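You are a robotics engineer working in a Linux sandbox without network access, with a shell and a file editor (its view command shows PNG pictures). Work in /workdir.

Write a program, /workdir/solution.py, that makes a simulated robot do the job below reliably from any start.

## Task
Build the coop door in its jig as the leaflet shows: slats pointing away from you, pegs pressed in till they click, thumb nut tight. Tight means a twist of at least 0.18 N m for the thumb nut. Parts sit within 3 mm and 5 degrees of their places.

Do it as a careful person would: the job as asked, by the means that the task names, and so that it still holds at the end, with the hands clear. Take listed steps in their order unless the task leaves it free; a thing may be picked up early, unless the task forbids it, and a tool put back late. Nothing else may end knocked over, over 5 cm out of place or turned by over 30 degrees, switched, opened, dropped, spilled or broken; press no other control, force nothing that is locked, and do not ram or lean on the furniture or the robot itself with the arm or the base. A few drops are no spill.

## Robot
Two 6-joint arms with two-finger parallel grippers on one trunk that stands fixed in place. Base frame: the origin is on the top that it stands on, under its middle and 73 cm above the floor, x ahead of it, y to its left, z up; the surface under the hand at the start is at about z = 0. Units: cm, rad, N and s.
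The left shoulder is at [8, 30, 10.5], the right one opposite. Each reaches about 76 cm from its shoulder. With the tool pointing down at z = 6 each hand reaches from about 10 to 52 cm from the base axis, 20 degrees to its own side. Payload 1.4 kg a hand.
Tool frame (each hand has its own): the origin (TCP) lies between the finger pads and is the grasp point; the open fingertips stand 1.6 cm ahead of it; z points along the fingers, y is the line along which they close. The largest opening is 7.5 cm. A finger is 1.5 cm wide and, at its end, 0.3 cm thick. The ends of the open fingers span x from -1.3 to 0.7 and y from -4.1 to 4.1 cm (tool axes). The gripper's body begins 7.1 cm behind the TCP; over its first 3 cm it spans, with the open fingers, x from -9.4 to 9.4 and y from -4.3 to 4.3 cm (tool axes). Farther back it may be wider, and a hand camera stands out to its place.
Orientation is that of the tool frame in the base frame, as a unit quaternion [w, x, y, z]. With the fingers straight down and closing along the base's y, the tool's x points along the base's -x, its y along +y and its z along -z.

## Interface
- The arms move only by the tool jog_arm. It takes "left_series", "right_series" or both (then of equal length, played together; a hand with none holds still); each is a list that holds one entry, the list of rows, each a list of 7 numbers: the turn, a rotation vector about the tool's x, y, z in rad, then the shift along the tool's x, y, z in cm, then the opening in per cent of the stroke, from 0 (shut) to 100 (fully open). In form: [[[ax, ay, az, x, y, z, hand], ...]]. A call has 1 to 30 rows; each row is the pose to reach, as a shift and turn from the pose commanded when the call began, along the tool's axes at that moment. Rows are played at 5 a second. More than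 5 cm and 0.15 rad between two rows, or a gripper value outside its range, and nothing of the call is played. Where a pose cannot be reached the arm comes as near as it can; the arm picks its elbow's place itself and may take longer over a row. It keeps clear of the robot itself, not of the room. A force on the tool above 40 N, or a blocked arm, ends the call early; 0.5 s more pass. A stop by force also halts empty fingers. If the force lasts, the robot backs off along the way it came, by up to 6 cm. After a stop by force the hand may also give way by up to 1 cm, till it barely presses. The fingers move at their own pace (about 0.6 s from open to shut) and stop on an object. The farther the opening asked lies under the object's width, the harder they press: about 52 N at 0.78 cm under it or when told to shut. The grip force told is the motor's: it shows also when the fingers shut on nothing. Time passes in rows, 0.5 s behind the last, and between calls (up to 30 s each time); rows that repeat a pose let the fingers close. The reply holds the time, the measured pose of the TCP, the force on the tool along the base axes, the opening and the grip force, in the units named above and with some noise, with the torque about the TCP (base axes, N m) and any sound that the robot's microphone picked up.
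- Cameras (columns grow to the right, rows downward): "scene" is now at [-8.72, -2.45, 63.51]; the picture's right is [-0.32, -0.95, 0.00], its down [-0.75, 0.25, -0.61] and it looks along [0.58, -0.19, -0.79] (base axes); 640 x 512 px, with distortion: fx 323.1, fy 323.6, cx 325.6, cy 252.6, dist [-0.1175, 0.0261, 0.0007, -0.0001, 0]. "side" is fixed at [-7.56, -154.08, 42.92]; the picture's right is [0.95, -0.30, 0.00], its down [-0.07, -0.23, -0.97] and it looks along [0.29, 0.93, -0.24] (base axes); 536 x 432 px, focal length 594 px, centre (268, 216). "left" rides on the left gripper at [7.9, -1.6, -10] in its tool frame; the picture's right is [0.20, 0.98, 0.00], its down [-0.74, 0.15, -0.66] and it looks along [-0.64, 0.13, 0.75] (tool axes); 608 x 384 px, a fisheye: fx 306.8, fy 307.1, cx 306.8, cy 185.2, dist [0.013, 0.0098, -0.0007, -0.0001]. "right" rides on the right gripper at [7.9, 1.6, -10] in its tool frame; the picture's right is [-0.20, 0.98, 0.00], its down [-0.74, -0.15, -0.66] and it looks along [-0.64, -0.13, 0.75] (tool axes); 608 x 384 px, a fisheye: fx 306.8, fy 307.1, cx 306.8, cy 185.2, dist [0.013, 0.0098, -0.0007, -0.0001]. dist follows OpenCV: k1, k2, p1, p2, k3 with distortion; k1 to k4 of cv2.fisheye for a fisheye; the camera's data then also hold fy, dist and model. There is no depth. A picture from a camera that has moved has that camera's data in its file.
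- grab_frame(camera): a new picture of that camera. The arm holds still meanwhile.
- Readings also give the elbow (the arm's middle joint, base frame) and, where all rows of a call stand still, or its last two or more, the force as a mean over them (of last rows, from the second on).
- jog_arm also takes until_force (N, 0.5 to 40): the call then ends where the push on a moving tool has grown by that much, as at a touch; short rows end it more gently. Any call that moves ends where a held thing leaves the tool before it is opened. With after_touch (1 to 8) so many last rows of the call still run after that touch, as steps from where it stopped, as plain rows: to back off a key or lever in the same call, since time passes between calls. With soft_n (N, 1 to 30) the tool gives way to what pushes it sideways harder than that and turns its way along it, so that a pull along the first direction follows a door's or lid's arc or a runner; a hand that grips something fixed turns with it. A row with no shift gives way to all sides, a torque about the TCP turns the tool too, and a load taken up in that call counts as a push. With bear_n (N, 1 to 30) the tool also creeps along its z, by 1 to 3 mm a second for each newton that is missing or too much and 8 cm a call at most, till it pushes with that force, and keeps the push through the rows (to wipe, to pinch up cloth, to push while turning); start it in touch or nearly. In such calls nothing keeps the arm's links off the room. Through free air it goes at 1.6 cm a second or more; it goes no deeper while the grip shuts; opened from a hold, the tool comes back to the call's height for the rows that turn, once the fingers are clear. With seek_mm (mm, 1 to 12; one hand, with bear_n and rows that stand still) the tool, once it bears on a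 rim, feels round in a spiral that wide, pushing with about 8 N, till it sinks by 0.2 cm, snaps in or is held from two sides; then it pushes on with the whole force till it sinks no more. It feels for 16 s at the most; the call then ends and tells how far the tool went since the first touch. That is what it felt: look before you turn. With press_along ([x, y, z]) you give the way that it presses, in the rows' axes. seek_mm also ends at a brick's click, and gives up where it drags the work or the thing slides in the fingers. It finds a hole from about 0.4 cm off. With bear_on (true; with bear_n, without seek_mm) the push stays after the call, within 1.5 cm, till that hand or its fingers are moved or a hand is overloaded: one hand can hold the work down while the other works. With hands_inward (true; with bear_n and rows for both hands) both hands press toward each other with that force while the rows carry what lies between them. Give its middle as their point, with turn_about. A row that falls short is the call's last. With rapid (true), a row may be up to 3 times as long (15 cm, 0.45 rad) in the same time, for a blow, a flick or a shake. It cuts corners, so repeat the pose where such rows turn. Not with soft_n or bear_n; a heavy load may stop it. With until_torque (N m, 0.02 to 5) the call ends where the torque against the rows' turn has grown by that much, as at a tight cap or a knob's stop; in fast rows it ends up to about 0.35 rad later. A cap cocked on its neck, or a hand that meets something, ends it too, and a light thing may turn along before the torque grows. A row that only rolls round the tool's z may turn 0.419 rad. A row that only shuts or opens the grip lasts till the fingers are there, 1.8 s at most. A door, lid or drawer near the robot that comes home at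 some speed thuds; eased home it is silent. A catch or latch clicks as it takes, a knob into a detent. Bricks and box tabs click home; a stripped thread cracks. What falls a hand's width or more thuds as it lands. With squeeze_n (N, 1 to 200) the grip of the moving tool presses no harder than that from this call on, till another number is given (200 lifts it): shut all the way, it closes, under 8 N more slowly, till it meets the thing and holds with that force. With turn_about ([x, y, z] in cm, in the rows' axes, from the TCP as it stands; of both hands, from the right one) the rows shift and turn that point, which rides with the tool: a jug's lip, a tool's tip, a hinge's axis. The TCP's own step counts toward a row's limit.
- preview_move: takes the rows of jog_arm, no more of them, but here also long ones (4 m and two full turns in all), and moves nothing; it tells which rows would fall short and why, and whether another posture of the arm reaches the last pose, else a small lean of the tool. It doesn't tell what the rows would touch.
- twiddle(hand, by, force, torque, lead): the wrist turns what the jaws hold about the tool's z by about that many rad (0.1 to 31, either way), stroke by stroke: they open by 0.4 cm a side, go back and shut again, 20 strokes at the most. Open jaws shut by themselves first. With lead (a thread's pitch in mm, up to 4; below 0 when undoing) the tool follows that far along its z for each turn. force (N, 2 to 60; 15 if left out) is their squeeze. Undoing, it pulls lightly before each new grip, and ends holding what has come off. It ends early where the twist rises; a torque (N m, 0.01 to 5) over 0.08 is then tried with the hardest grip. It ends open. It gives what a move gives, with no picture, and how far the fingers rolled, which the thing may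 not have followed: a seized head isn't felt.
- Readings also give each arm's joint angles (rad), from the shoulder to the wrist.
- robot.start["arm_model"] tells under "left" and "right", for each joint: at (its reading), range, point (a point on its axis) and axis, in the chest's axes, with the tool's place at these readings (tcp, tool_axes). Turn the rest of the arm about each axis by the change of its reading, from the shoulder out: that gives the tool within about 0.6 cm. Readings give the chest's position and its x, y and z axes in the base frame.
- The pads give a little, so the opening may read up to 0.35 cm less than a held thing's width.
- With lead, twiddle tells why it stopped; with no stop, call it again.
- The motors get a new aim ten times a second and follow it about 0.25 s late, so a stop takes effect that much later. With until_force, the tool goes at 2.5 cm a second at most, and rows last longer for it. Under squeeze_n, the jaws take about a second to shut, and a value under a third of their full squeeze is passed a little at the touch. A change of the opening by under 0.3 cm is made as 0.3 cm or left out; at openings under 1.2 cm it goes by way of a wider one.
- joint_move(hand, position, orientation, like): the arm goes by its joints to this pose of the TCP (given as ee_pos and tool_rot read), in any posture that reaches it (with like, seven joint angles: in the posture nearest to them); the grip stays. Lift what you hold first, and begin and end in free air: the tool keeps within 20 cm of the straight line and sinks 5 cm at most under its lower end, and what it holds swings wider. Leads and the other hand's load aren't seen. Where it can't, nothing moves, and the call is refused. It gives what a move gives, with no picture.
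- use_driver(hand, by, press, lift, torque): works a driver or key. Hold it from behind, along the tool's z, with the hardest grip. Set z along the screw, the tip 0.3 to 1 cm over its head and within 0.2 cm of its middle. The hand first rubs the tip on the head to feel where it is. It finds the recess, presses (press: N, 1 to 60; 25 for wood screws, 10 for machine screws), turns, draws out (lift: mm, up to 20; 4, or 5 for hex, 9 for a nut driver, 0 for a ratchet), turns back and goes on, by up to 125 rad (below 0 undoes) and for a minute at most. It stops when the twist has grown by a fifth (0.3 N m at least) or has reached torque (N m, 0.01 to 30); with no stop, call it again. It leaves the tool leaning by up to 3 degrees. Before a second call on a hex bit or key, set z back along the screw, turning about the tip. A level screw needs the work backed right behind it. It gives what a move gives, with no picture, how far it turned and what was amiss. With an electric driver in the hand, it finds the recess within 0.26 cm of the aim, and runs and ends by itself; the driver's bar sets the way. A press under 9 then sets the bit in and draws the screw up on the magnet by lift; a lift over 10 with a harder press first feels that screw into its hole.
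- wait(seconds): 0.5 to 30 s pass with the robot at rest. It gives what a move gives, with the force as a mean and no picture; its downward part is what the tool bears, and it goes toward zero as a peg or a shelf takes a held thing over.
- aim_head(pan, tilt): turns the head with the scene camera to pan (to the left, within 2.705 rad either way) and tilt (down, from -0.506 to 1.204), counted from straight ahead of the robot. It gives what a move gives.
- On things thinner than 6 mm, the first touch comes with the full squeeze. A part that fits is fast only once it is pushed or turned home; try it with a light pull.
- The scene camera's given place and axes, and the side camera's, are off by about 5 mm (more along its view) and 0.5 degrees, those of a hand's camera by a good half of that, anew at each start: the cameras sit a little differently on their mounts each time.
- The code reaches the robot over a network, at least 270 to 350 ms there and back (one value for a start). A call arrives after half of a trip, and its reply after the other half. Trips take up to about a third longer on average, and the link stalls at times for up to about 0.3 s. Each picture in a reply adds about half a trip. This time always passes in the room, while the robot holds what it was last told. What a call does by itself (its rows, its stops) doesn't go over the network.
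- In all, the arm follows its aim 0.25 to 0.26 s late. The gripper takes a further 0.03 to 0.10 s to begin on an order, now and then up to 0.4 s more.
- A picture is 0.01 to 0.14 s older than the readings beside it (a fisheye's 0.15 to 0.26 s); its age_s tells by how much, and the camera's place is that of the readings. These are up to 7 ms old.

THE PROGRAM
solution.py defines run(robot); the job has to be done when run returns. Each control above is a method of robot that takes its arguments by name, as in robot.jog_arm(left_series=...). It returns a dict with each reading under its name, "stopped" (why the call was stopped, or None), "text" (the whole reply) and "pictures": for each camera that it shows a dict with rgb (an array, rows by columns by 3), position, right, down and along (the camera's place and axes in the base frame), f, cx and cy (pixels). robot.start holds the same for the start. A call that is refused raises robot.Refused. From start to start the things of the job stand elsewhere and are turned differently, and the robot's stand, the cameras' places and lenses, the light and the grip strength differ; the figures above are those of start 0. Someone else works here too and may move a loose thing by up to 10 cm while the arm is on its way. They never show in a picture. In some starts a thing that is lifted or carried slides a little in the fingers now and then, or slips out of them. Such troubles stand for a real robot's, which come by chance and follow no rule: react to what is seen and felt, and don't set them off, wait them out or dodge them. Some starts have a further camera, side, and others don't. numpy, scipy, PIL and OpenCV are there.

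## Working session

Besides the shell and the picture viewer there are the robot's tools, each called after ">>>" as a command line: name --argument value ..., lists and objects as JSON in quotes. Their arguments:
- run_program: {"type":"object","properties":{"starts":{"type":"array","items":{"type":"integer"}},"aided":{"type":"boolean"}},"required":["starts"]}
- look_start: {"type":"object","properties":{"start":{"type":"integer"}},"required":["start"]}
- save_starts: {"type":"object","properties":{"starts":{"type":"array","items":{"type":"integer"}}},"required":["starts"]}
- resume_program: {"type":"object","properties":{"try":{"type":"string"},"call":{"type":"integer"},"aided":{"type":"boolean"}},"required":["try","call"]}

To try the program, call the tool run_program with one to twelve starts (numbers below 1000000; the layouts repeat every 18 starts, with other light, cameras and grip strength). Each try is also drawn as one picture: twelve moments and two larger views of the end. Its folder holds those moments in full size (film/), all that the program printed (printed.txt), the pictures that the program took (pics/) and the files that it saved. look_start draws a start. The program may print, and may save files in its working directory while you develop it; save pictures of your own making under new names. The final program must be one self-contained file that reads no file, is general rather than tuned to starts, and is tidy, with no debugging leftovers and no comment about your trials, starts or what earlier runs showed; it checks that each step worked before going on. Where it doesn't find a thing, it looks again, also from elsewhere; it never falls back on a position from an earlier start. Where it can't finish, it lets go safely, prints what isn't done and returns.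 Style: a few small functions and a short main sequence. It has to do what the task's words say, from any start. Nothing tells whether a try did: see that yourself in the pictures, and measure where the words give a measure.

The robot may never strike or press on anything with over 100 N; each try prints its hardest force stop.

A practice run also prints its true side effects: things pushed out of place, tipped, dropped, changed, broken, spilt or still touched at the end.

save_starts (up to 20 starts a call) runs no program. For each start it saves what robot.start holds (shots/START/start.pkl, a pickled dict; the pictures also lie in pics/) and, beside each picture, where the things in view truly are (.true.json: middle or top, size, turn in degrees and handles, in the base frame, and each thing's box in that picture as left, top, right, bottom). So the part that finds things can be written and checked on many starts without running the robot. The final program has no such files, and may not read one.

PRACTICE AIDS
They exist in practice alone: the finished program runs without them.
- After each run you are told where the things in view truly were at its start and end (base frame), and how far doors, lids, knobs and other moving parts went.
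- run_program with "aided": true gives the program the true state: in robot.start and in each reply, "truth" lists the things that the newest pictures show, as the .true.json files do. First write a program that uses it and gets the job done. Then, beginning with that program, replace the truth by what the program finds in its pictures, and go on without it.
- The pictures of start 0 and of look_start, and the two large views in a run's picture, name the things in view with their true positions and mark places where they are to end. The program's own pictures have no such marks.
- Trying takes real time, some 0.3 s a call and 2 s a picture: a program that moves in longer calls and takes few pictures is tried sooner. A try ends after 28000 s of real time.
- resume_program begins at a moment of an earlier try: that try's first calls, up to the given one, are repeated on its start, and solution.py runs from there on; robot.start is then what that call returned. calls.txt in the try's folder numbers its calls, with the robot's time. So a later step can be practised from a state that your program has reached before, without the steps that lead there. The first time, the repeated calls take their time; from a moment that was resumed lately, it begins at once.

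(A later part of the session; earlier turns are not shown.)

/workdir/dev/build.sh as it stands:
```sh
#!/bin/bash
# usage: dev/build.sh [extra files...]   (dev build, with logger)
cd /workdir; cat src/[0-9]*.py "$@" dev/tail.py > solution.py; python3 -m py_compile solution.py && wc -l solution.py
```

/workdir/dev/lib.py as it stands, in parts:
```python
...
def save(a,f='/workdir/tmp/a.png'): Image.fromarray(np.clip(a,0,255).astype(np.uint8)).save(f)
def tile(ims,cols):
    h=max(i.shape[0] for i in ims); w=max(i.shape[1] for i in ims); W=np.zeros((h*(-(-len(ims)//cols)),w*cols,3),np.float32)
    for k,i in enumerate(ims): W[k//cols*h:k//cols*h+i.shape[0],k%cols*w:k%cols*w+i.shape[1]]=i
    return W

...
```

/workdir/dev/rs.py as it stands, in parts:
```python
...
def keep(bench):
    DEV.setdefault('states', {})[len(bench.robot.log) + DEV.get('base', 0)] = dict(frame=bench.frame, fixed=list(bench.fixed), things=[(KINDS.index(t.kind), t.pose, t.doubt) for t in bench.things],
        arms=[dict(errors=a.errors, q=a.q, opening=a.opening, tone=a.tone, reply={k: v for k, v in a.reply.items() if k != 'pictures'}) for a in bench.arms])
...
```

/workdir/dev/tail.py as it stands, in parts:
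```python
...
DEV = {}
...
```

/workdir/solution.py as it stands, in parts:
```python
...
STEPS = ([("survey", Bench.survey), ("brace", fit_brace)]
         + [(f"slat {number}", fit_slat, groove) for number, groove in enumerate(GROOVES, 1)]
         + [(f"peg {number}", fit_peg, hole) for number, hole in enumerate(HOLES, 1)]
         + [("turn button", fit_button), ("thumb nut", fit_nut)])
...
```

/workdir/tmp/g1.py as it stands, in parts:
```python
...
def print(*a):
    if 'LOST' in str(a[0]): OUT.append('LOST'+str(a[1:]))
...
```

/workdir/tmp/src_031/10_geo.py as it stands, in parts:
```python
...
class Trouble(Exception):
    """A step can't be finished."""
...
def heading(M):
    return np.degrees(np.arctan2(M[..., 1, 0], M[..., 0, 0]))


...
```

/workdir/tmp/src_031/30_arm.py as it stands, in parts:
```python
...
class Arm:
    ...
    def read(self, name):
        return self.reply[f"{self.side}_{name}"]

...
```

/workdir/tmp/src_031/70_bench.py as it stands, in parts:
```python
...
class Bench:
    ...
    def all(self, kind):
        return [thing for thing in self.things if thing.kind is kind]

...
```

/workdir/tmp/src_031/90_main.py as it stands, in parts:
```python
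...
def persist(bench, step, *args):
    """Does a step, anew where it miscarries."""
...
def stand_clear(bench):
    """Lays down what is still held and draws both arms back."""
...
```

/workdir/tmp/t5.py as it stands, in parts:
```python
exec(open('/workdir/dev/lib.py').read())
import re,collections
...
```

View /workdir/runs/035_start114/film.png

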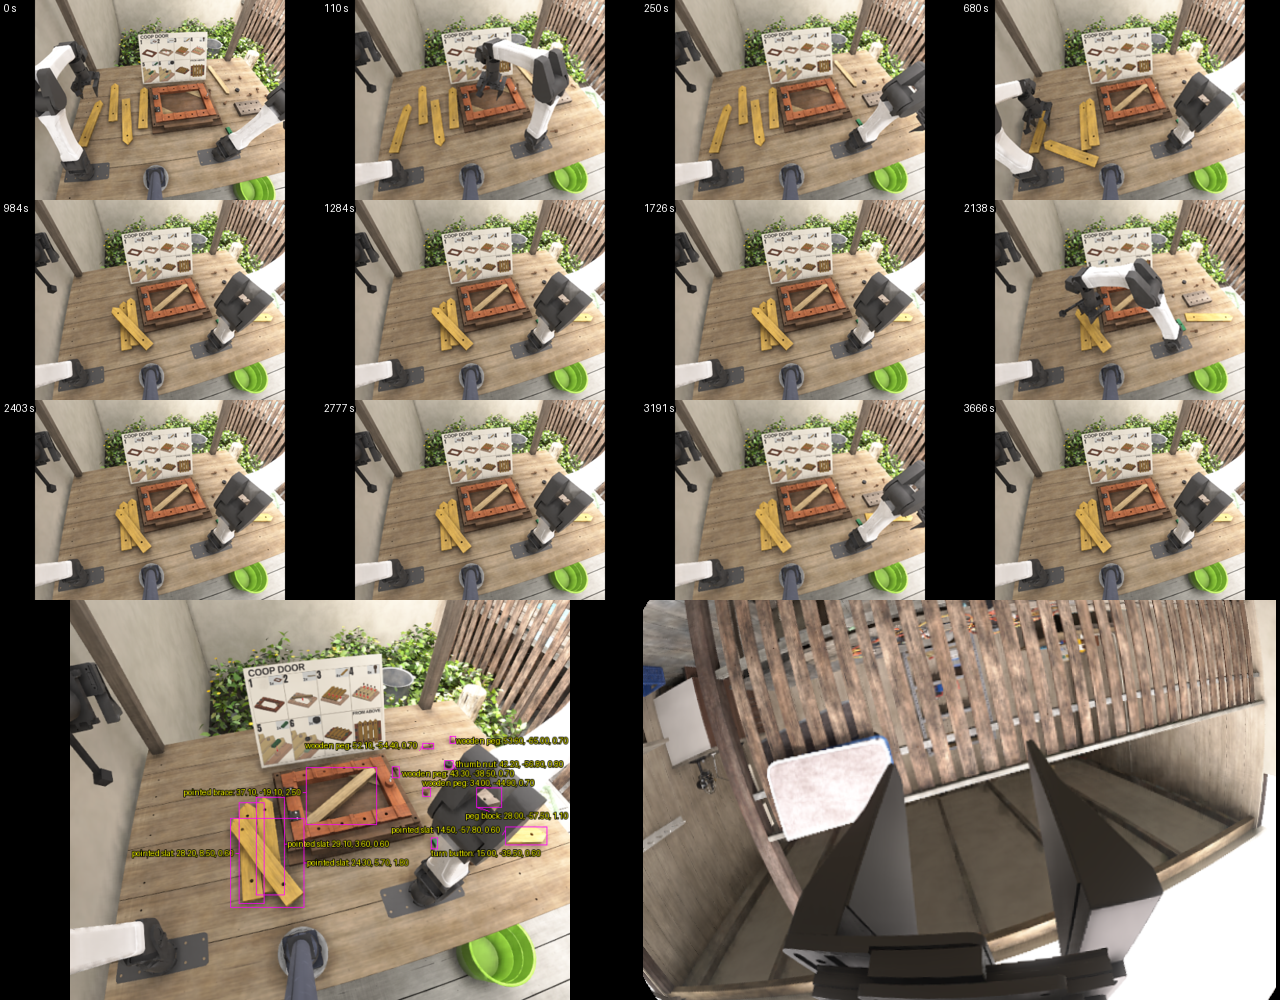

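```bash
cd /workdir && export OMP_NUM_THREADS=1; ls runs/035_start114/pics/*.png | xargs -n1 basename | sort -n | tr '\n' ' ' | sed 's/.png//g'; echo; cat runs/035_start114/pics/$(ls runs/035_start114/pics | grep right.json | tail -1); python3 - <<'E'
exec(open('/workdir/dev/lib.py').read())
fs=sorted(glob.glob('runs/035_start114/pics/*.png'),key=lambda f:int(os.path.basename(f).split('_')[0]))
fs=[f for f in fs if int(os.path.basename(f).split('_')[0])>108][:20]
ims=[]
for f in fs:
    im=cv2.resize(np.float32(Image.open(f).convert('RGB')),(365,230),interpolation=cv2.INTER_AREA); cv2.putText(im,os.path.basename(f)[:-4],(5,20),0,0.6,(255,0,255),2); ims.append(im)
save(tile(ims,4))
E
```

```text
000_left 000_right 000_scene 000_side 005_scene 008_left 011_left 014_left 017_left 020_left 023_left 026_left 030_left 033_left 036_left 042_right 045_right 048_right 052_right 056_right 060_right 064_right 067_right 069_right 072_right 076_right 078_right 081_right 083_right 086_right 088_right 091_right 093_right 097_right 099_right 102_right 105_right 109_right 112_right 116_right 120_right 126_right 142_right 147_left 152_left 163_right 168_left 175_left 185_right 192_right 199_right 207_right 210_right 216_right 218_right 222_right 227_left 234_left 244_right 249_right 259_right 262_right 266_right 269_right 272_right 275_right 279_scene 282_right 285_right 288_right 293_scene 296_right 299_right 302_right 307_scene 310_right 313_right 316_right 320_scene 323_right 325_right 327_right 330_right 333_right 337_right 340_right 342_right 344_right 346_right 349_right 352_right 354_right 356_right 358_right 360_right 363_right 365_right 367_right 371_right 374_right 377_right 380_right 384_right 388_right 391_right 394_scene 397_right 400_right 403_right 407_scene 410_right 413_right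 416_right 420_scene 423_right 426_right 429_right 433_scene 436_right 439_right 442_right 446_scene 449_right 451_right 453_right 456_right 459_right 462_right 465_right 467_right 470_right 472_right 475_right 477_right 479_right 481_right 483_right 485_right 488_right 490_right 493_right 496_right 499_right 502_right 505_right 509_right 512_right 515_right 519_scene 522_right 525_right 528_right 532_scene 535_right 538_right 541_right 545_scene 548_right 551_right 554_right 558_scene 561_right 563_right 565_right 568_right 571_right 574_right 577_right 579_right 581_right 583_right 587_right 589_right 591_right 593_right 595_right 597_right 600_right 602_right 604_right 607_right 610_right 613_right 617_right 621_left 623_left 625_left 627_left 629_left 631_left 633_left 636_left 638_left 640_left 644_right 646_right 650_right 654_scene 657_right 659_right 661_right 664_right 667_right 670_right 673_right 675_right 677_right 679_right 682_right 684_right 687_right 689_right 691_right 693_right 696_right 698_right 700_right 703_right 706_right 709_right 712_right 716_right 719_right 723_right 726_scene 729_right 731_right 733_right 736_right 739_right 742_right 745_right 747_right 749_right 751_right 754_right 756_right 758_right 760_right 763_right 765_right 768_right 770_right 772_right 775_right 778_right 781_right 784_right 788_left 790_left 792_left 794_left 796_left 798_left 800_left 804_left 806_left 808_left 812_right 814_right 817_right 821_scene 824_right 826_right 829_right 833_scene 836_right 838_right 840_right 843_right 846_right 849_right 852_right 854_right 856_right 858_right 861_right 863_right 865_right 867_right 869_right 871_right 875_right 877_right 879_right 882_right 885_right 888_right 891_right 895_right 898_right 901_right 904_scene 907_right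 909_right 911_right 914_right 917_right 920_right 923_right 925_right 927_right 929_right 932_right 934_right 936_right 938_right 940_right 942_right 945_right 947_right 950_right 953_right 956_right 959_right 962_right 966_left 968_left 970_left 972_left 974_left 976_left 978_left 981_left 983_left 985_left 989_right 991_right 994_right 998_scene 1001_right 1003_right 1006_right 1010_scene 1013_right 1015_right 1017_right 1020_right 1023_right 1026_right 1029_right 1031_right 1033_right 1035_right 1038_right 1040_right 1042_right 1044_right 1046_right 1048_right 1051_right 1053_right 1055_right 1058_right 1062_right 1065_right 1068_right 1072_right 1075_right 1078_right 1083_right 
{"position": [26.12, 14.51, 15.61], "right": [0.9424, 0.3337, 0.0219], "down": [0.2439, -0.7307, 0.6376], "along": [0.2288, -0.5956, -0.77], "f": 306.8, "cx": 306.8, "cy": 185.2, "fy": 307.1, "dist": [0.013, 0.0098, -0.0007, -0.0001], "model": "fisheye", "age_s": 0.185}
```

View /workdir/tmp/a.png

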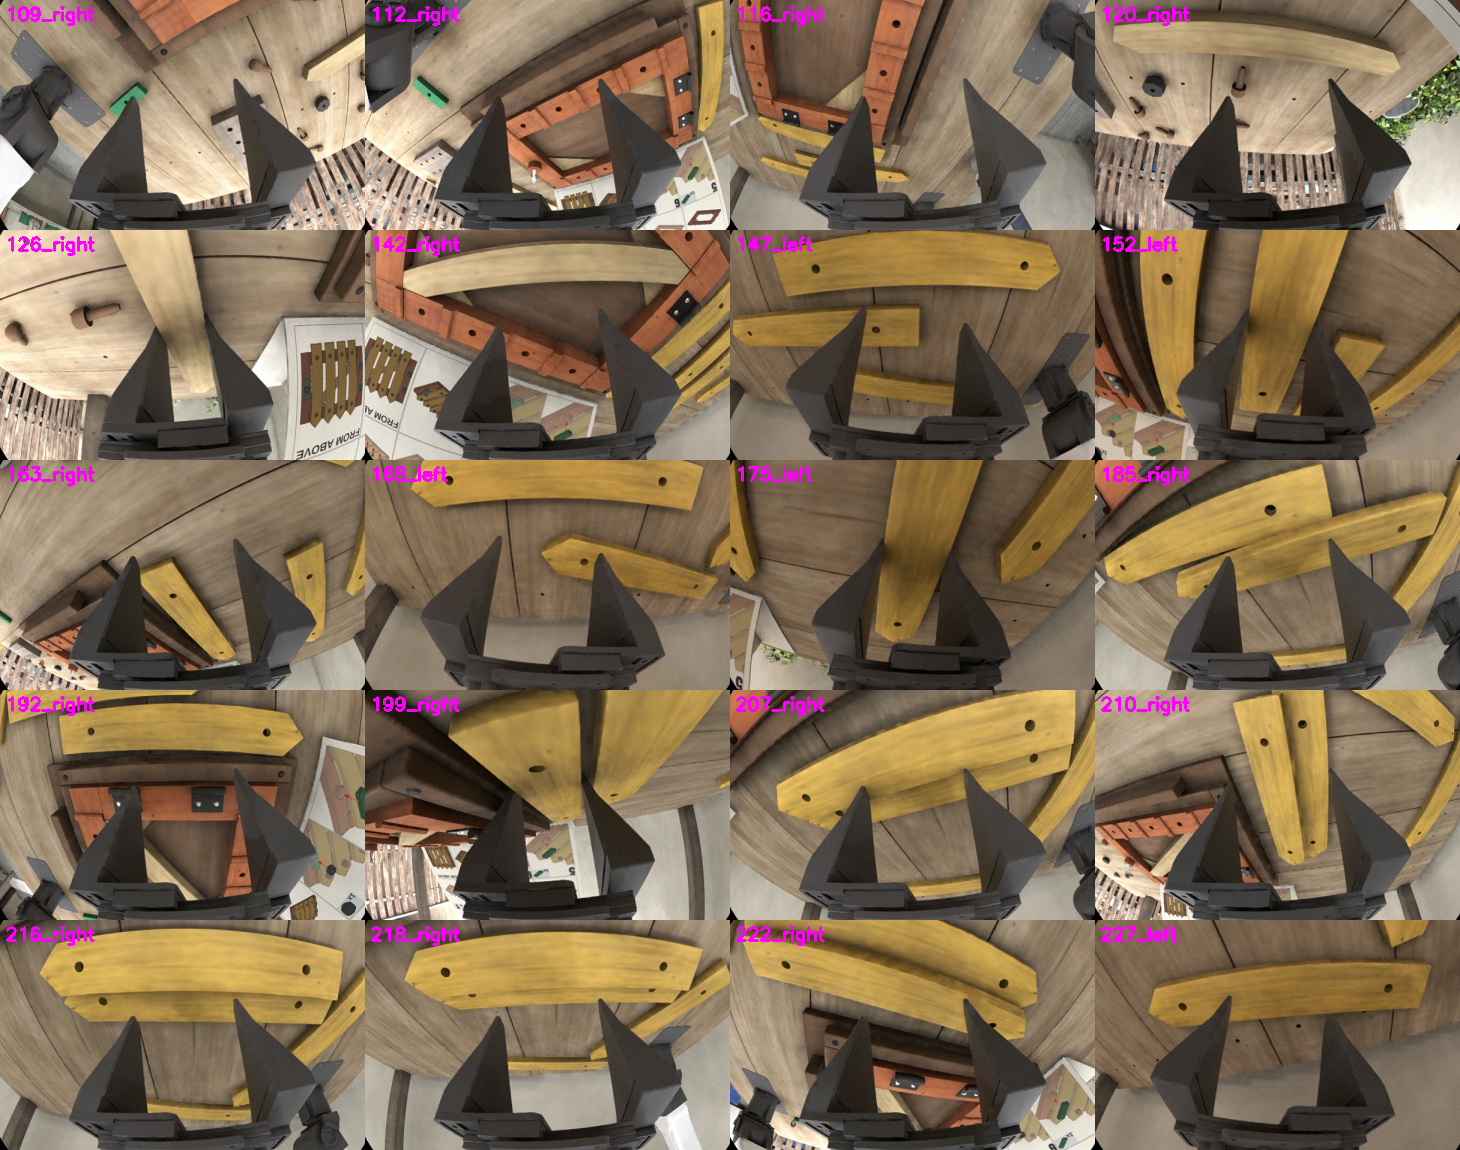

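```bash
cd /workdir && cat > dev/e14.py <<'E'


def _p(M): return '(%.1f %.1f %.0f)' % (*M[:2, 3], heading(M))
def _things(bench, kind): return ' '.join(_p(t.pose) + '%.0f' % min(t.doubt, 999) for t in bench.all(kind))
_choose, _look, _make, _lay = choose, Bench.look, make_plan, lay
def _plan(p): return 'score %.2f' % p.score + ('' if p.arm is None else ' %s open %.1f spot %s drag %s' % (p.arm.side, p.opening, None if p.spot is None else _p(p.spot), p.drag))
def choose(bench, kind):
    if len(bench.robot.log) > DEV.get('limit', 9999): raise Trouble('limit')
    keep(bench)
    t, p = _choose(bench, kind); print('   choose', _things(bench, kind), '->', t and _p(t.pose), _plan(p)); return t, p
def look(bench, arm, thing, near):
    t = _look(bench, arm, thing, near); print('   look', arm.side, _p(thing.pose), '->', t and _p(t.pose), '|', _things(bench, thing.kind))
    print('      truth', [(*x['centre'], x['yaw']) for x in bench.robot.truth or [] if thing.kind.name in x['name']]); return t
Bench.look = look
_pick, _drag = pick, drag
def pick(bench, thing, plan): print('   pick', _plan(plan)); return _pick(bench, thing, plan)
def drag(bench, thing, plan): print('   drag', _plan(plan)); return _drag(bench, thing, plan)
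E
cat > dev/e15.py <<'E'


def run(robot):
    DEV['limit'] = 235
    bench = Bench(robot)
    for name, *step in STEPS[:4]:
        print('STEP', name)
        try: persist(bench, *step)
        except (Trouble, robot.Refused) as e:
            print('TROUBLE', name, e); break
        keep(bench)
    stand_clear(bench)
E
dev/build.sh dev/rs.py dev/e14.py dev/e15.py
```

```text
1642 solution.py
```

>>> run_program --starts '[114]' --aided true

```text
start 114: the program ran to its end; ended at 682 s after 188 calls; force stops 0; side effects: none; picture: runs/036_start114/film.png
truly, at the start (base frame, cm): pointed brace middle [53.4, -47.9, 0.8], turned 8.0 degrees; pointed slat middle [38.2, 2.9, 0.6], turned -95.0 degrees; pointed slat middle [30.4, 12.3, 0.6], turned 93.0 degrees; pointed slat middle [44.5, 20.2, 0.6], turned -88.0 degrees; pointed slat middle [31.8, 31.3, 0.6], turned -102.0 degrees; turn button middle [15.0, -39.5, 0.6], turned -84.0 degrees; wooden peg middle [34.0, -44.9, 0.7], turned -51.0 degrees; wooden peg middle [52.1, -54.4, 0.7], turned 91.0 degrees; wooden peg middle [37.5, -63.1, 0.7], turned 106.0 degrees; wooden peg middle [43.3, -38.5, 0.7], turned 173.0 degrees; wooden peg middle [40.4, -71.4, 0.7], turned 162.0 degrees; wooden peg middle [34.4, -75.3, 0.7], turned -143.0 degrees; wooden peg middle [53.6, -65.0, 0.7], turned -22.0 degrees; wooden peg middle [9.9, -44.4, 0.7], turned 75.0 degrees; thumb nut middle [42.2, -56.8, 0.8], turned 121.0 degrees; peg block middle [28.0, -57.5, 1.1], turned -90.0 degrees
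truly, at the end (base frame, cm): pointed brace middle [37.1, -19.1, 2.5], turned -58.0 degrees; pointed slat middle [38.2, 2.9, 0.6], turned -95.0 degrees; pointed slat middle [37.0, -28.3, 4.0], turned -90.0 degrees; pointed slat middle [37.1, -22.1, 4.0], turned -90.0 degrees; pointed slat middle [31.8, 31.3, 0.6], turned -102.0 degrees; turn button middle [15.0, -39.5, 0.6], turned -84.0 degrees; wooden peg middle [34.0, -44.9, 0.7], turned -51.0 degrees; wooden peg middle [52.1, -54.4, 0.7], turned 91.0 degrees; wooden peg middle [37.5, -63.1, 0.7], turned 106.0 degrees; wooden peg middle [43.3, -38.5, 0.7], turned 173.0 degrees; wooden peg middle [40.4, -71.4, 0.7], turned 162.0 degrees; wooden peg middle [34.4, -75.3, 0.7], turned -143.0 degrees; wooden peg middle [53.6, -65.0, 0.7], turned -22.0 degrees; wooden peg middle [9.9, -44.4, 0.7], turned 75.0 degrees; thumb nut middle [42.2, -56.8, 0.8], turned 121.0 degrees; peg block middle [28.0, -57.5, 1.1], turned -90.0 degrees
calls 188 cpu 55
```

```bash
cd /workdir && cp tmp/solution_031.py solution.py; r=$(ls -d runs/*_start114 | tail -1); echo $r; grep -v glide $r/out.txt | cut -c1-250
```

```text
runs/036_start114
[0] STEP survey
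[25]    calib left 59 8 8 [0.22 0.42] [0.06 0.08 0.3  1.55 0.51 0.51] [-0.06 -0.38 -0.48]
[87]    calib right 130 8 8 [0.3  0.72] [ 0.01  0.11 -0.64  1.45 -0.31  1.2 ] [-0.93  0.78 -0.4 ]
[87] STEP brace
[87]    choose (52.3 -46.9 7)50 -> (52.3 -46.9 7) score 1.00 right open 5.5 spot None drag False
[90]    look right (52.3 -46.9 7) -> (52.2 -47.0 8) | (52.2 -47.0 8)44
[90]       truth [(53.4, -47.9, 0.8, 8.0)]
[90]    pick score 1.00 right open 5.5 spot None drag False
[95]    take brace [ 52.16 -47.01   0.  ] 8 off [ 0.11 -0.03  0.06] width 3.13
[96]    hold brace shown 0.44 agreed 0.78 [ 0.    0.06  0.22 -0.09  0.03  0.12]
[110]    inspect brace ['0.88', '0.65'] [ 0.    0.   -0.06  0.05  0.01  0.  ]
[110] STEP slat 1
[110]    choose (37.0 3.1 -5)122 (30.8 31.1 -12)34 (29.6 12.1 -177)35 (43.4 19.9 2)29 -> (29.6 12.1 -177) score 0.96 left open 7.1 spot (17.1 11.5 60) drag False
[114]    look left (29.6 12.1 -177) -> (29.5 12.0 -177) | (37.0 3.1 -5)122 (30.8 31.1 -12)34 (43.4 19.9 2)29 (29.5 12.0 -177)38
[114]       truth [(38.2, 2.9, 0.6, -95.0), (30.4, 12.3, 0.6, 93.0), (52.7, 22.3, 0.6, -88.0), (31.8, 31.3, 0.6, -102.0)]
[114]    pick score 0.96 left open 7.5 spot (17.1 11.5 60) drag False
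[118]    take slat [29.54 12.02  0.  ] -177 off [-0.04 -0.01  0.01] width 4.73
[119]    hold slat shown 0.40 agreed 0.98 [ 0.   -0.12 -0.09  0.13 -0.03  0.05]
[124]    choose (37.0 3.1 -5)122 (30.8 31.1 -12)34 (43.4 19.9 2)29 (17.1 11.5 60)999 -> (17.1 11.5 60) score 1.00 right open 7.1 spot None drag False
[128]    look right (17.1 11.5 60) -> (16.6 13.0 60) | (37.0 3.1 -5)122 (30.8 31.1 -12)34 (43.4 19.9 2)29 (16.6 13.0 60)35
[128]       truth [(38.2, 2.9, 0.6, -95.0), (18.0, 12.1, 0.6, -30.0), (52.7, 22.3, 0.6, -88.0), (31.8, 31.3, 0.6, -102.0)]
[128]    pick score 0.98 right open 7.1 spot None drag False
[133]    take slat [16.58 12.96  0.  ] 60 off [ 0.   -0.   -0.02] width 4.73
[134]    hold slat shown 0.58 agreed 1.00 [-0.   -0.06  0.18  0.   -0.01  0.11]
[138]    hold slat shown 0.58 agreed 1.00 [-0.    0.09  0.14 -0.03 -0.    0.14]
[149]    inspect slat ['0.95'] [ 0.    0.    0.08  0.   -0.03  0.  ]
[149] STEP slat 2
[149]    choose (37.0 3.1 -5)122 (30.8 31.1 -12)34 (43.4 19.9 2)29 -> (43.4 19.9 2) score 0.91 left open 7.5 spot (17.1 11.5 60) drag False
[153]    look left (43.4 19.9 2) -> (51.6 21.9 2) | (37.0 3.1 -5)122 (30.7 30.9 -12)30 (51.6 21.9 2)38
[153]       truth [(38.2, 2.9, 0.6, -95.0), (37.0, -28.3, 4.0, -90.0), (52.7, 22.3, 0.6, -88.0), (31.8, 31.3, 0.6, -102.0)]
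[153]    pick score 0.82 left open 7.5 spot (17.1 11.5 0) drag False
[157]    take slat [51.62 21.93  0.  ] 2 off [ 0.13 -0.07  0.02] width 4.69
[158]    hold slat shown 0.52 agreed 1.00 [ 0.    0.16 -0.12 -0.19 -0.   -0.07]
[163]    choose (37.0 3.1 -5)122 (30.7 30.9 -12)30 (17.1 11.5 0)999 -> (17.1 11.5 0) score 1.00 right open 7.1 spot None drag False
[167]    look right (17.1 11.5 0) -> (16.1 13.3 -0) | (37.0 3.1 -5)122 (30.7 30.9 -12)30 (16.1 13.3 -0)29
[167]       truth [(38.2, 2.9, 0.6, -95.0), (37.0, -28.3, 4.0, -90.0), (17.9, 12.3, 0.6, -90.0), (31.8, 31.3, 0.6, -102.0)]
[167]    pick score 1.00 right open 7.1 spot None drag False
[171]    take slat [16.15 13.29  0.  ] 0 off [0.05 0.05 0.01] width 4.73
[172]    hold slat shown 0.65 agreed 1.00 [ 0.    0.09 -0.36  0.23 -0.05  0.07]
[176]    hold slat shown 0.65 agreed 0.99 [-0.    0.36 -0.4   0.17 -0.04  0.12]
[187]    inspect slat ['0.93'] [ 0.    0.    0.07  0.03 -0.02  0.  ]
```

```bash
cd /workdir && cmp solution.py tmp/solution_031.py && echo same && wc -l solution.py src/*.py && ls runs | tail -20
```

```text
same
  1544 solution.py
    79 src/10_geo.py
    72 src/15_things.py
    79 src/20_view.py
    29 src/25_hand.py
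   181 src/30_arm.py
   128 src/40_calib.py
   177 src/50_find.py
   182 src/60_plan.py
   177 src/70_bench.py
   179 src/75_carry.py
   235 src/80_steps.py
    40 src/90_main.py
  3102 total
034_start205
034_start206
034_start207
034_start208
034_start209
034_start210
034_start211
035_start104
035_start114
035_start129
035_start136
035_start138
035_start139
035_start141
035_start142
035_start143
035_start144
035_start145
035_start46
036_start114
```

```bash
cd /workdir && cat src/70_bench.py src/75_carry.py
```

```text
# ---------------------------------------------------------------- the bench: what lies where

POLE, FOOT, FOOT_PLATE = box((-5, 5), (-5, 5), (0, 12)), box((-4.5, 4.5), (-4.5, 4.5), (0, 15)), box((-4, 4), (-10, 10), (0, 0.4))
OVER_PLATE = box((-4, 4), (-10, 10), (3, 4.5))      # where the robot doesn't let a hand go
PARKED = {"left": [0, -0.3, 1.6, 0.6, 1.57, 0], "right": [-1.3, -0.3, 1.6, 0.6, 1.57, 0]}
# Views for measuring an arm and searching the table: bearing and distance from its foot, height, yaw from the bearing, tilt.
FRAME_VIEWS = [(4, -7, 14, -20, 0), (4, -5, 14, 0, 12), (8, -3, 12, -60, 0), (-5, -3, 12, 70, 0), (0, -1, 12, -95, -25),
               (5, 2, 12, 95, -35), (0, 3, 12, 0, 38)]      # bearing and distance count from the frame's
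TABLE_VIEWS = {"right": [(-12, 24, 14, 0, 0), (-20, 42, 13, 0, 20), (-15, 48, 13, 40, 25), (-28, 32, 12, -80, 0), (-35, 46, 13, 0, 30),
                         (-35, 52, 13, 0, 25), (-38, 24, 13, 0, 5), (-48, 38, 12, 70, 25), (-55, 42, 13, 0, 15), (-45, 52, 11, -20, 25),
                         (-62, 24, 14, 0, 0), (-75, 32, 12, -80, 20), (-82, 36, 12, 0, 30), (-92, 24, 13, 0, 0), (-60, 26, 12, 90, 0),
                         (-20, 22, 12, -90, 0), (40, 18, 13, -60, 0), (30, 22, 13, 90, 0)],
               "left": [(-20, 24, 14, 0, 5), (-35, 30, 14, 0, 0), (-5, 22, 14, 0, 0), (-5, 36, 12, 0, 30), (-10, 42, 13, 0, 10),
                        (-20, 36, 13, -70, 0), (-12, 30, 11, -95, -10), (-30, 26, 13, 60, 10), (-28, 40, 10, 20, 40), (-42, 36, 13, 0, 0)]}


class Bench:
    def __init__(self, robot):
        self.robot, self.things, self.frame, self.stud = robot, [], None, None
        self.held, self.standing, self.in_doubt = None, None, False
        self.right, self.left = self.arms = Arm(robot, "right"), Arm(robot, "left")
        self.stands = [(flat(0, 0), POLE)] + [(flat(*arm.base[:2]), part) for arm in self.arms for part in (FOOT, FOOT_PLATE)]
        self.fixed = list(self.stands)

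    def all(self, kind):
        return [thing for thing in self.things if thing.kind is kind]

    def solids(self, but=None):
        return (self.fixed + [(flat(*arm.base[:2]), OVER_PLATE) for arm in self.arms]
                + [(thing.pose, piece) for thing in self.things if thing is not but for piece in thing.kind.pieces])

    def go(self, arm, end, cargo=np.zeros((0, 3)), settle=False):
        """Takes an arm to joint angles, after parking the other one."""
        other = self.left if arm is self.right else self.right
        if end is not PARKED[arm.side]:
            self.park(other)
        for _ in range(3):
            if arm.follow(route(arm, end, self.solids(), cargo), settle=settle):
                return
            arm.barred = np.r_[arm.barred, [arm.q]]
            arm.move(up(3) @ arm.aim(), 1.0)
        arm.barred = np.r_[arm.barred, [end]]
        raise Lost

    def travel(self, arm, goal, cargo=np.zeros((0, 3)), settle=False):
        end = arm.solve(goal)[0]
        if np.abs((arm.true(end) - goal) * [20, 20, 20, 1]).max() > 1:
            raise Lost
        self.go(arm, end, cargo, settle)

    def park(self, arm):
        if np.abs(arm.q - PARKED[arm.side]).max() > 0.05:
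            self.go(arm, PARKED[arm.side])

    def snap(self, arm):
        view = arm.snap()
        view.balance(arm.tone)
        hide_hand(view, view.pose @ inv(arm.eye()), arm.read("gripper_width"))
        return view

    def notice(self, view, kinds):
        """Brings the list of things up to date with a picture. Returns those it shows."""
        shown = []
        for M, corners in self.fixed:
            view.hide(carry(M, corners))
        for kind in kinds:
            for new in find(view, kind):
                old = [thing for thing in self.all(kind) if thing not in shown and same(kind, new.pose, thing.pose)]
                surer = [thing for thing in old if thing.doubt < 0.7 * new.doubt and norm((thing.pose - new.pose)[:3, 3]) < 1.5]
                shown.append(surer[0] if surer else new)
                self.things = [thing for thing in self.things if thing not in old] + shown[-1:]
            for thing in self.all(kind):
                middle = 0.6 * skin(kind) + 0.4 * kind.points.mean(0)
                tones, clear = view.sample(view.pixel(carry(thing.pose, middle))[None])
                near = norm(thing.pose[:3, 3] - view.pose[:3, 3]) < 1.7 * view.pose[2, 3]
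                if thing not in shown and near and clear.mean() > 0.9 and kind.likeness(*tones[0].T).mean() < 0.15:
                    self.things.remove(thing)
        return shown

    def overview(self, pan=-0.25, tilt=0.92):
        """A picture of the head's camera, with the arms out of the way."""
        for arm in self.arms:
            self.park(arm)
        self.robot.aim_head(pan=pan, tilt=tilt)
        view = View(self.robot.grab_frame(camera="scene")["pictures"]["scene"])
        view.balance(table_tone(view))
        return view

    def find_jig(self):
        for pan, tilt in ((-0.25, 0.92), (-0.5, 0.8), (0, 1.0)):
            view = self.overview(pan, tilt)
            frame = find_frame(view)
            leaflet = None if frame is None else find_leaflet(view, frame)
            if leaflet is not None:
                self.frame, self.things = frame, []
                self.fixed = self.stands + [(frame, part) for part in JIG] + [(leaflet, LEAFLET)]
                self.notice(view, [BRACE, SLAT])
                if self.all(SLAT):
                    return
        raise Trouble("the frame, the leaflet and the slats aren't to be seen")

    def tour(self, arm):
        """Pictures of the hand's camera from stations round the arm's foot; the right one's begin with the frame."""
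        x, y = self.frame[:2, 3] - arm.base[:2]
        first = list(np.add(FRAME_VIEWS, [np.degrees(np.arctan2(y, x)), np.hypot(x, y), 0, 0, 0])) if arm is self.right else []
        arm.opening = 7.5
        for bearing, radius, height, yaw, tilt in first + TABLE_VIEWS[arm.side]:
            x, y = arm.base[:2] + radius * np.array([np.cos(np.radians(bearing)), np.sin(np.radians(bearing))])
            q, reached = arm.solve(tool(x, y, height, bearing + yaw, tilt))
            if reached and clearance(arm, q[None], 7.5, self.fixed)[0] > 2:
                self.go(arm, q, settle=True)
                yield arm.snap()

    def measure(self, arm, holes, doubt):
        """Fits an arm's errors on a tour. Returns the tour's pictures."""
        views = list(self.tour(arm))
        arm.tone = np.median([table_tone(view) for view in views], 0)
        for view in views:
            view.balance(arm.tone)
        calibrate(arm, views, holes, doubt)
        for view in views:
            hide_hand(view, view.pose @ inv(arm.eye()), 7.5)
        return views

    def survey(self):
        """Finds the jig and the parts, and measures both arms' errors."""
        self.find_jig()
        holes = np.concatenate([carry(thing.pose, SLAT.holes) for thing in self.all(SLAT)])
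        for view in self.measure(self.left, holes, 0.7):
            self.notice(view, [SLAT])
        for view in self.measure(self.right, carry(self.frame, HOLES), 0.03):
            self.notice(view, [BRACE, PEG, BUTTON, NUT, BLOCK])

    def search(self, kind):
        """Looks all over the table for a kind of thing."""
        self.things = [thing for thing in self.things if thing.kind is not kind]
        self.notice(self.overview(), [BRACE, SLAT])
        for arm in self.arms:
            for view in self.tour(arm) if not self.all(kind) else []:
                view.balance(arm.tone)
                hide_hand(view, view.pose @ inv(arm.eye()), 7.5)
                self.notice(view, KINDS)

    def inspect(self, kind, guesses):
        """Looks at a part that was just built in. Returns its pose, fitted from the best of the guesses."""
        arm = self.right
        arm.opening = 7.5
        stations = lookouts(arm, carry(guesses[0], skin(kind)), self.solids(), arm.aim())
        for reaches in ((0.4, 0.25, 0.15), (1.0, 0.5, 0.25, 0.15)):
            self.go(arm, stations[0], settle=True)
            view = self.snap(arm)
            fits = [fit_pose(view, kind, guess, LYING, reaches, kind is SLAT) for guess in guesses]
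            M, _, agreed = max(fits, key=lambda fit: fit[2])
            print('   inspect', kind.name, ['%.2f' % fit[2] for fit in fits], twist(inv(guesses[0]) @ M) * [57.3, 57.3, 57.3, 1, 1, 1])      # DEV
            if agreed > 0.4:
                return M
            stations = stations[np.abs(stations - stations[0]).max(1) > 0.5]
        raise Trouble(f"the {kind.name} isn't to be seen at its place")

    def look(self, arm, thing, near):
        """Looks at a thing from close by. Returns it as it lies now, or None if it is gone."""
        arm.opening = 7.5
        stations = lookouts(arm, carry(thing.pose, skin(thing.kind)), self.solids(), near, self.fixed)
        for _ in range(3):
            if len(stations):
                self.go(arm, stations[0], settle=True)
                thing.doubt = np.inf
                shown = [new for new in self.notice(self.snap(arm), KINDS if arm is self.right else [SLAT]) if new.kind is thing.kind]
                apart = [norm((new.pose - thing.pose)[:3, 3]) for new in shown]
                if shown and min(apart) < 0.4 * thing.kind.length + 1:
                    return shown[int(np.argmin(apart))]
                if thing not in self.things:
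                    return None
                stations = stations[np.abs(stations - stations[0]).max(1) > 0.5]
        self.things.remove(thing)


# ---------------------------------------------------------------- taking and carrying

EMPTY = 0.35      # fingers that shut further than this hold nothing


class Held:
    """A thing in a hand: its pose in the tool frame, and the opening at which it was gripped."""

    def __init__(self, arm, kind, M):
        self.arm, self.kind, self.pose, self.width, self.seen = arm, kind, M, arm.read("gripper_width"), False

    def there(self):
        return self.arm.read("gripper_width") > EMPTY

    def tool_for(self, goal):
        """The tool pose that puts the thing at the goal."""
        return goal @ inv(self.pose)

    def where(self):
        return self.arm.where() @ self.pose


def measure_hold(bench, freedom):
    """Measures how the held thing sits in the hand, where a picture shows it. Returns the picture."""
    held = bench.held
    view = bench.snap(held.arm)
    hand = view.pose @ inv(held.arm.eye())
    M, shown, agreed = fit_pose(view, held.kind, hand @ held.pose, np.array(freedom), (0.35, 0.25, 0.15))
    print('   hold', held.kind.name, 'shown %.2f agreed %.2f' % (shown, agreed), twist(inv(hand @ held.pose) @ M) * [57.3, 57.3, 57.3, 1, 1, 1])      # DEV
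    held.seen = agreed > 0.4
    if held.seen:
        held.pose = inv(hand) @ M
    return view


def take(bench, arm, kind, M, grip, opening):
    """Shuts the fingers on a thing at M, with a grip given in its axes. None if they don't find it there."""
    arm.opening = opening
    bench.travel(arm, up(HOVER) @ M @ grip)
    if arm.settle(M @ grip, within=0.2) < 0.5:
        width = arm.shut()
        held = Held(arm, kind, inv(grip) @ pose(M[:3, :3].T @ (M @ grip - arm.where())[:3, 3] * [1, 0, 1]))
        print('   take', kind.name, M[:3, 3], round(heading(M)), 'off', (arm.where() - M @ grip)[:3, 3], 'width', held.width)      # DEV
        if EMPTY < width < opening - 0.15:
            bench.held = held
            return held
        arm.grip(opening)
    arm.move(up(HOVER) @ M @ grip, 1.2)


def pick(bench, thing, plan):
    """Grips a loose thing and lifts it. A long one that seems to have been shifted lengthwise gets one more look."""
    held = take(bench, plan.arm, thing.kind, thing.pose, plan.grip, plan.opening)
    if held is None:
        plan.arm.barred = np.r_[plan.arm.barred, [plan.arm.solve(thing.pose @ plan.grip)[0]]]
        raise Lost
    if thing.kind.length > 10:
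        meant = held.pose
        measure_hold(bench, [0.5, 0.1, 0.05, 0, 0.002, 0.01])
        bench.in_doubt = not bench.in_doubt and (not held.seen or norm((meant - held.pose)[:3, 3]) > 0.8)
        held.pose = meant
        if bench.in_doubt:
            let_go(bench)
            raise Lost
    bench.things.remove(thing)
    held.arm.move(up(HOVER) @ held.arm.aim(), 1.2)
    return held


def bring(bench, goal, settle=True):
    """Carries the held thing to a pose in free air."""
    held = bench.held
    if held.there():
        bench.travel(held.arm, held.tool_for(goal), carry(held.pose, skin(held.kind)), settle)
    if not held.there():
        raise Lost


def let_go(bench, margin=1.0):
    held, bench.held = bench.held, None
    held.arm.grip(min(held.width + margin, 7.5))
    held.arm.move(up(HOVER) @ held.arm.aim(), 1.2)


def lay(bench, spot):
    """Puts the held thing down on the table."""
    held = bench.held
    bring(bench, up(HOVER) @ spot, False)
    held.arm.move(held.tool_for(up(0.05) @ spot), 1.0, True)
    bench.things.append(Thing(held.kind, spot))
    let_go(bench, 1.4)


def drag(bench, thing, plan):
    """Draws a thing along the table with the fingers' ends on its top."""
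    arm, begin, end = plan.arm, thing.pose @ plan.grip, plan.spot @ plan.grip
    arm.opening = plan.opening
    bench.travel(arm, up(HOVER) @ begin)
    arm.settle(up(0.4) @ begin)
    for depth in np.arange(0.4, 1.2, 0.15):
        arm.move(up(-depth) @ begin, 0.3)
        print('   drag', depth, (arm.where() - begin)[:3, 3], arm.read('wrist_force'))      # DEV
        if (arm.where() - begin)[2, 3] + depth > 0.24:
            break
    arm.move(up(-depth) @ end, 0.5)
    print('   dragged', (arm.where() - end)[:3, 3], arm.read('wrist_force'))      # DEV
    arm.move(flat(*(end - arm.where())[:2, 3], -depth) @ end, 0.5)
    print('   dragged', (arm.where() - end)[:3, 3], arm.read('wrist_force'))      # DEV
    stop = flat(*(arm.where() - end)[:2, 3]) @ end
    for height, pace in ((-0.3, 0.5), (HOVER, 1.2)):
        arm.move(up(height) @ stop, pace)
    thing.pose = pose((plan.spot - thing.pose)[:3, 3] / 2) @ thing.pose


def free_hand(bench):
    """Lays down what a hand still holds, or notes where it fell."""
    held = bench.held
    if held and held.there():
        held.arm.move(up(HOVER) @ held.arm.aim(), 1.2)
        alike = held.pose @ about(2, np.arange(0.0, 360, held.kind.period))
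        held.pose = alike[norm((WORK_GRIPS[held.kind][0] @ alike)[:, :3, :3] - np.eye(3), axis=(1, 2)).argmin()]
        spots, worth = free_spots(bench.right, held.kind, bench.solids())
        score = np.minimum(rate(held.arm, held.tool_for(spots), held.width + 1.4, bench.solids()), worth)
        lay(bench, spots[(score - norm((spots - held.where())[:, :2, 3], axis=1) / 300).argmax()])
    elif held:
        bench.things.append(Thing(held.kind, flat(*held.where()[:2, 3], 0, heading(held.where()))))
        bench.held = None


def make_plan(bench, thing, arms):
    solids = bench.solids(thing)
    plan = plan_grip(bench.right, thing.kind, thing.pose, solids) if bench.right in arms else Plan(-9)
    if plan.score < 0.25:
        plan = plan_relay(bench.right, arms, thing.kind, thing.pose, solids)
    if plan.score < -1.3:
        plan = best_of([plan] + [plan_drag(arm, thing.kind, thing.pose, solids) for arm in arms])
    if plan.arm and not plan.drag and rate(plan.arm, thing.pose @ plan.grip[None], plan.opening + 1, solids)[0] > 0.6:
        plan.opening = min(plan.opening + 1, 7.5)
    return plan


def choose(bench, kind):
    """The thing of a kind to take next, and how: one that can be built in as it lies, else the easiest to move."""
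    things = sorted(bench.all(kind), key=lambda thing: norm(thing.pose[:2, 3] - bench.frame[:2, 3]))
    direct = [plan_grip(bench.right, kind, thing.pose, bench.solids(thing)).score > 0.25 for thing in things]
    plans = [(None, Plan(-9))]
    for thing in [thing for thing, fit in zip(things, direct) if fit] or things:
        plans.append((thing, make_plan(bench, thing, bench.arms if thing.pose[1, 3] > 0 else [bench.right])))
        if plans[-1][1].score > 0.25:
            break
    return max(plans, key=lambda pair: pair[1].score)


def fetch(bench, kind):
    """Takes a thing of this kind in a work grip, after laying it down more handily where that is needed."""
    for _ in range(8):
        thing, first = choose(bench, kind)
        if first.score < -3:
            bench.search(kind)
            thing, first = choose(bench, kind)
        if first.score < -4.5:
            raise Trouble(f"no {kind.name} is to be found within reach")
        thing = bench.look(first.arm, thing, thing.pose @ first.grip)
        plan = make_plan(bench, thing, [first.arm]) if thing else Plan(-9)
        if plan.score < min(first.score, 0) - 0.4:
            continue
        if plan.drag:
            drag(bench, thing, plan)
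            continue
        held = pick(bench, thing, plan)
        if plan.spot is not None:
            lay(bench, plan.spot)
        elif abs(held.width - kind.width) < 0.65:
            return held
        else:
            free_hand(bench)
    raise Lost
```

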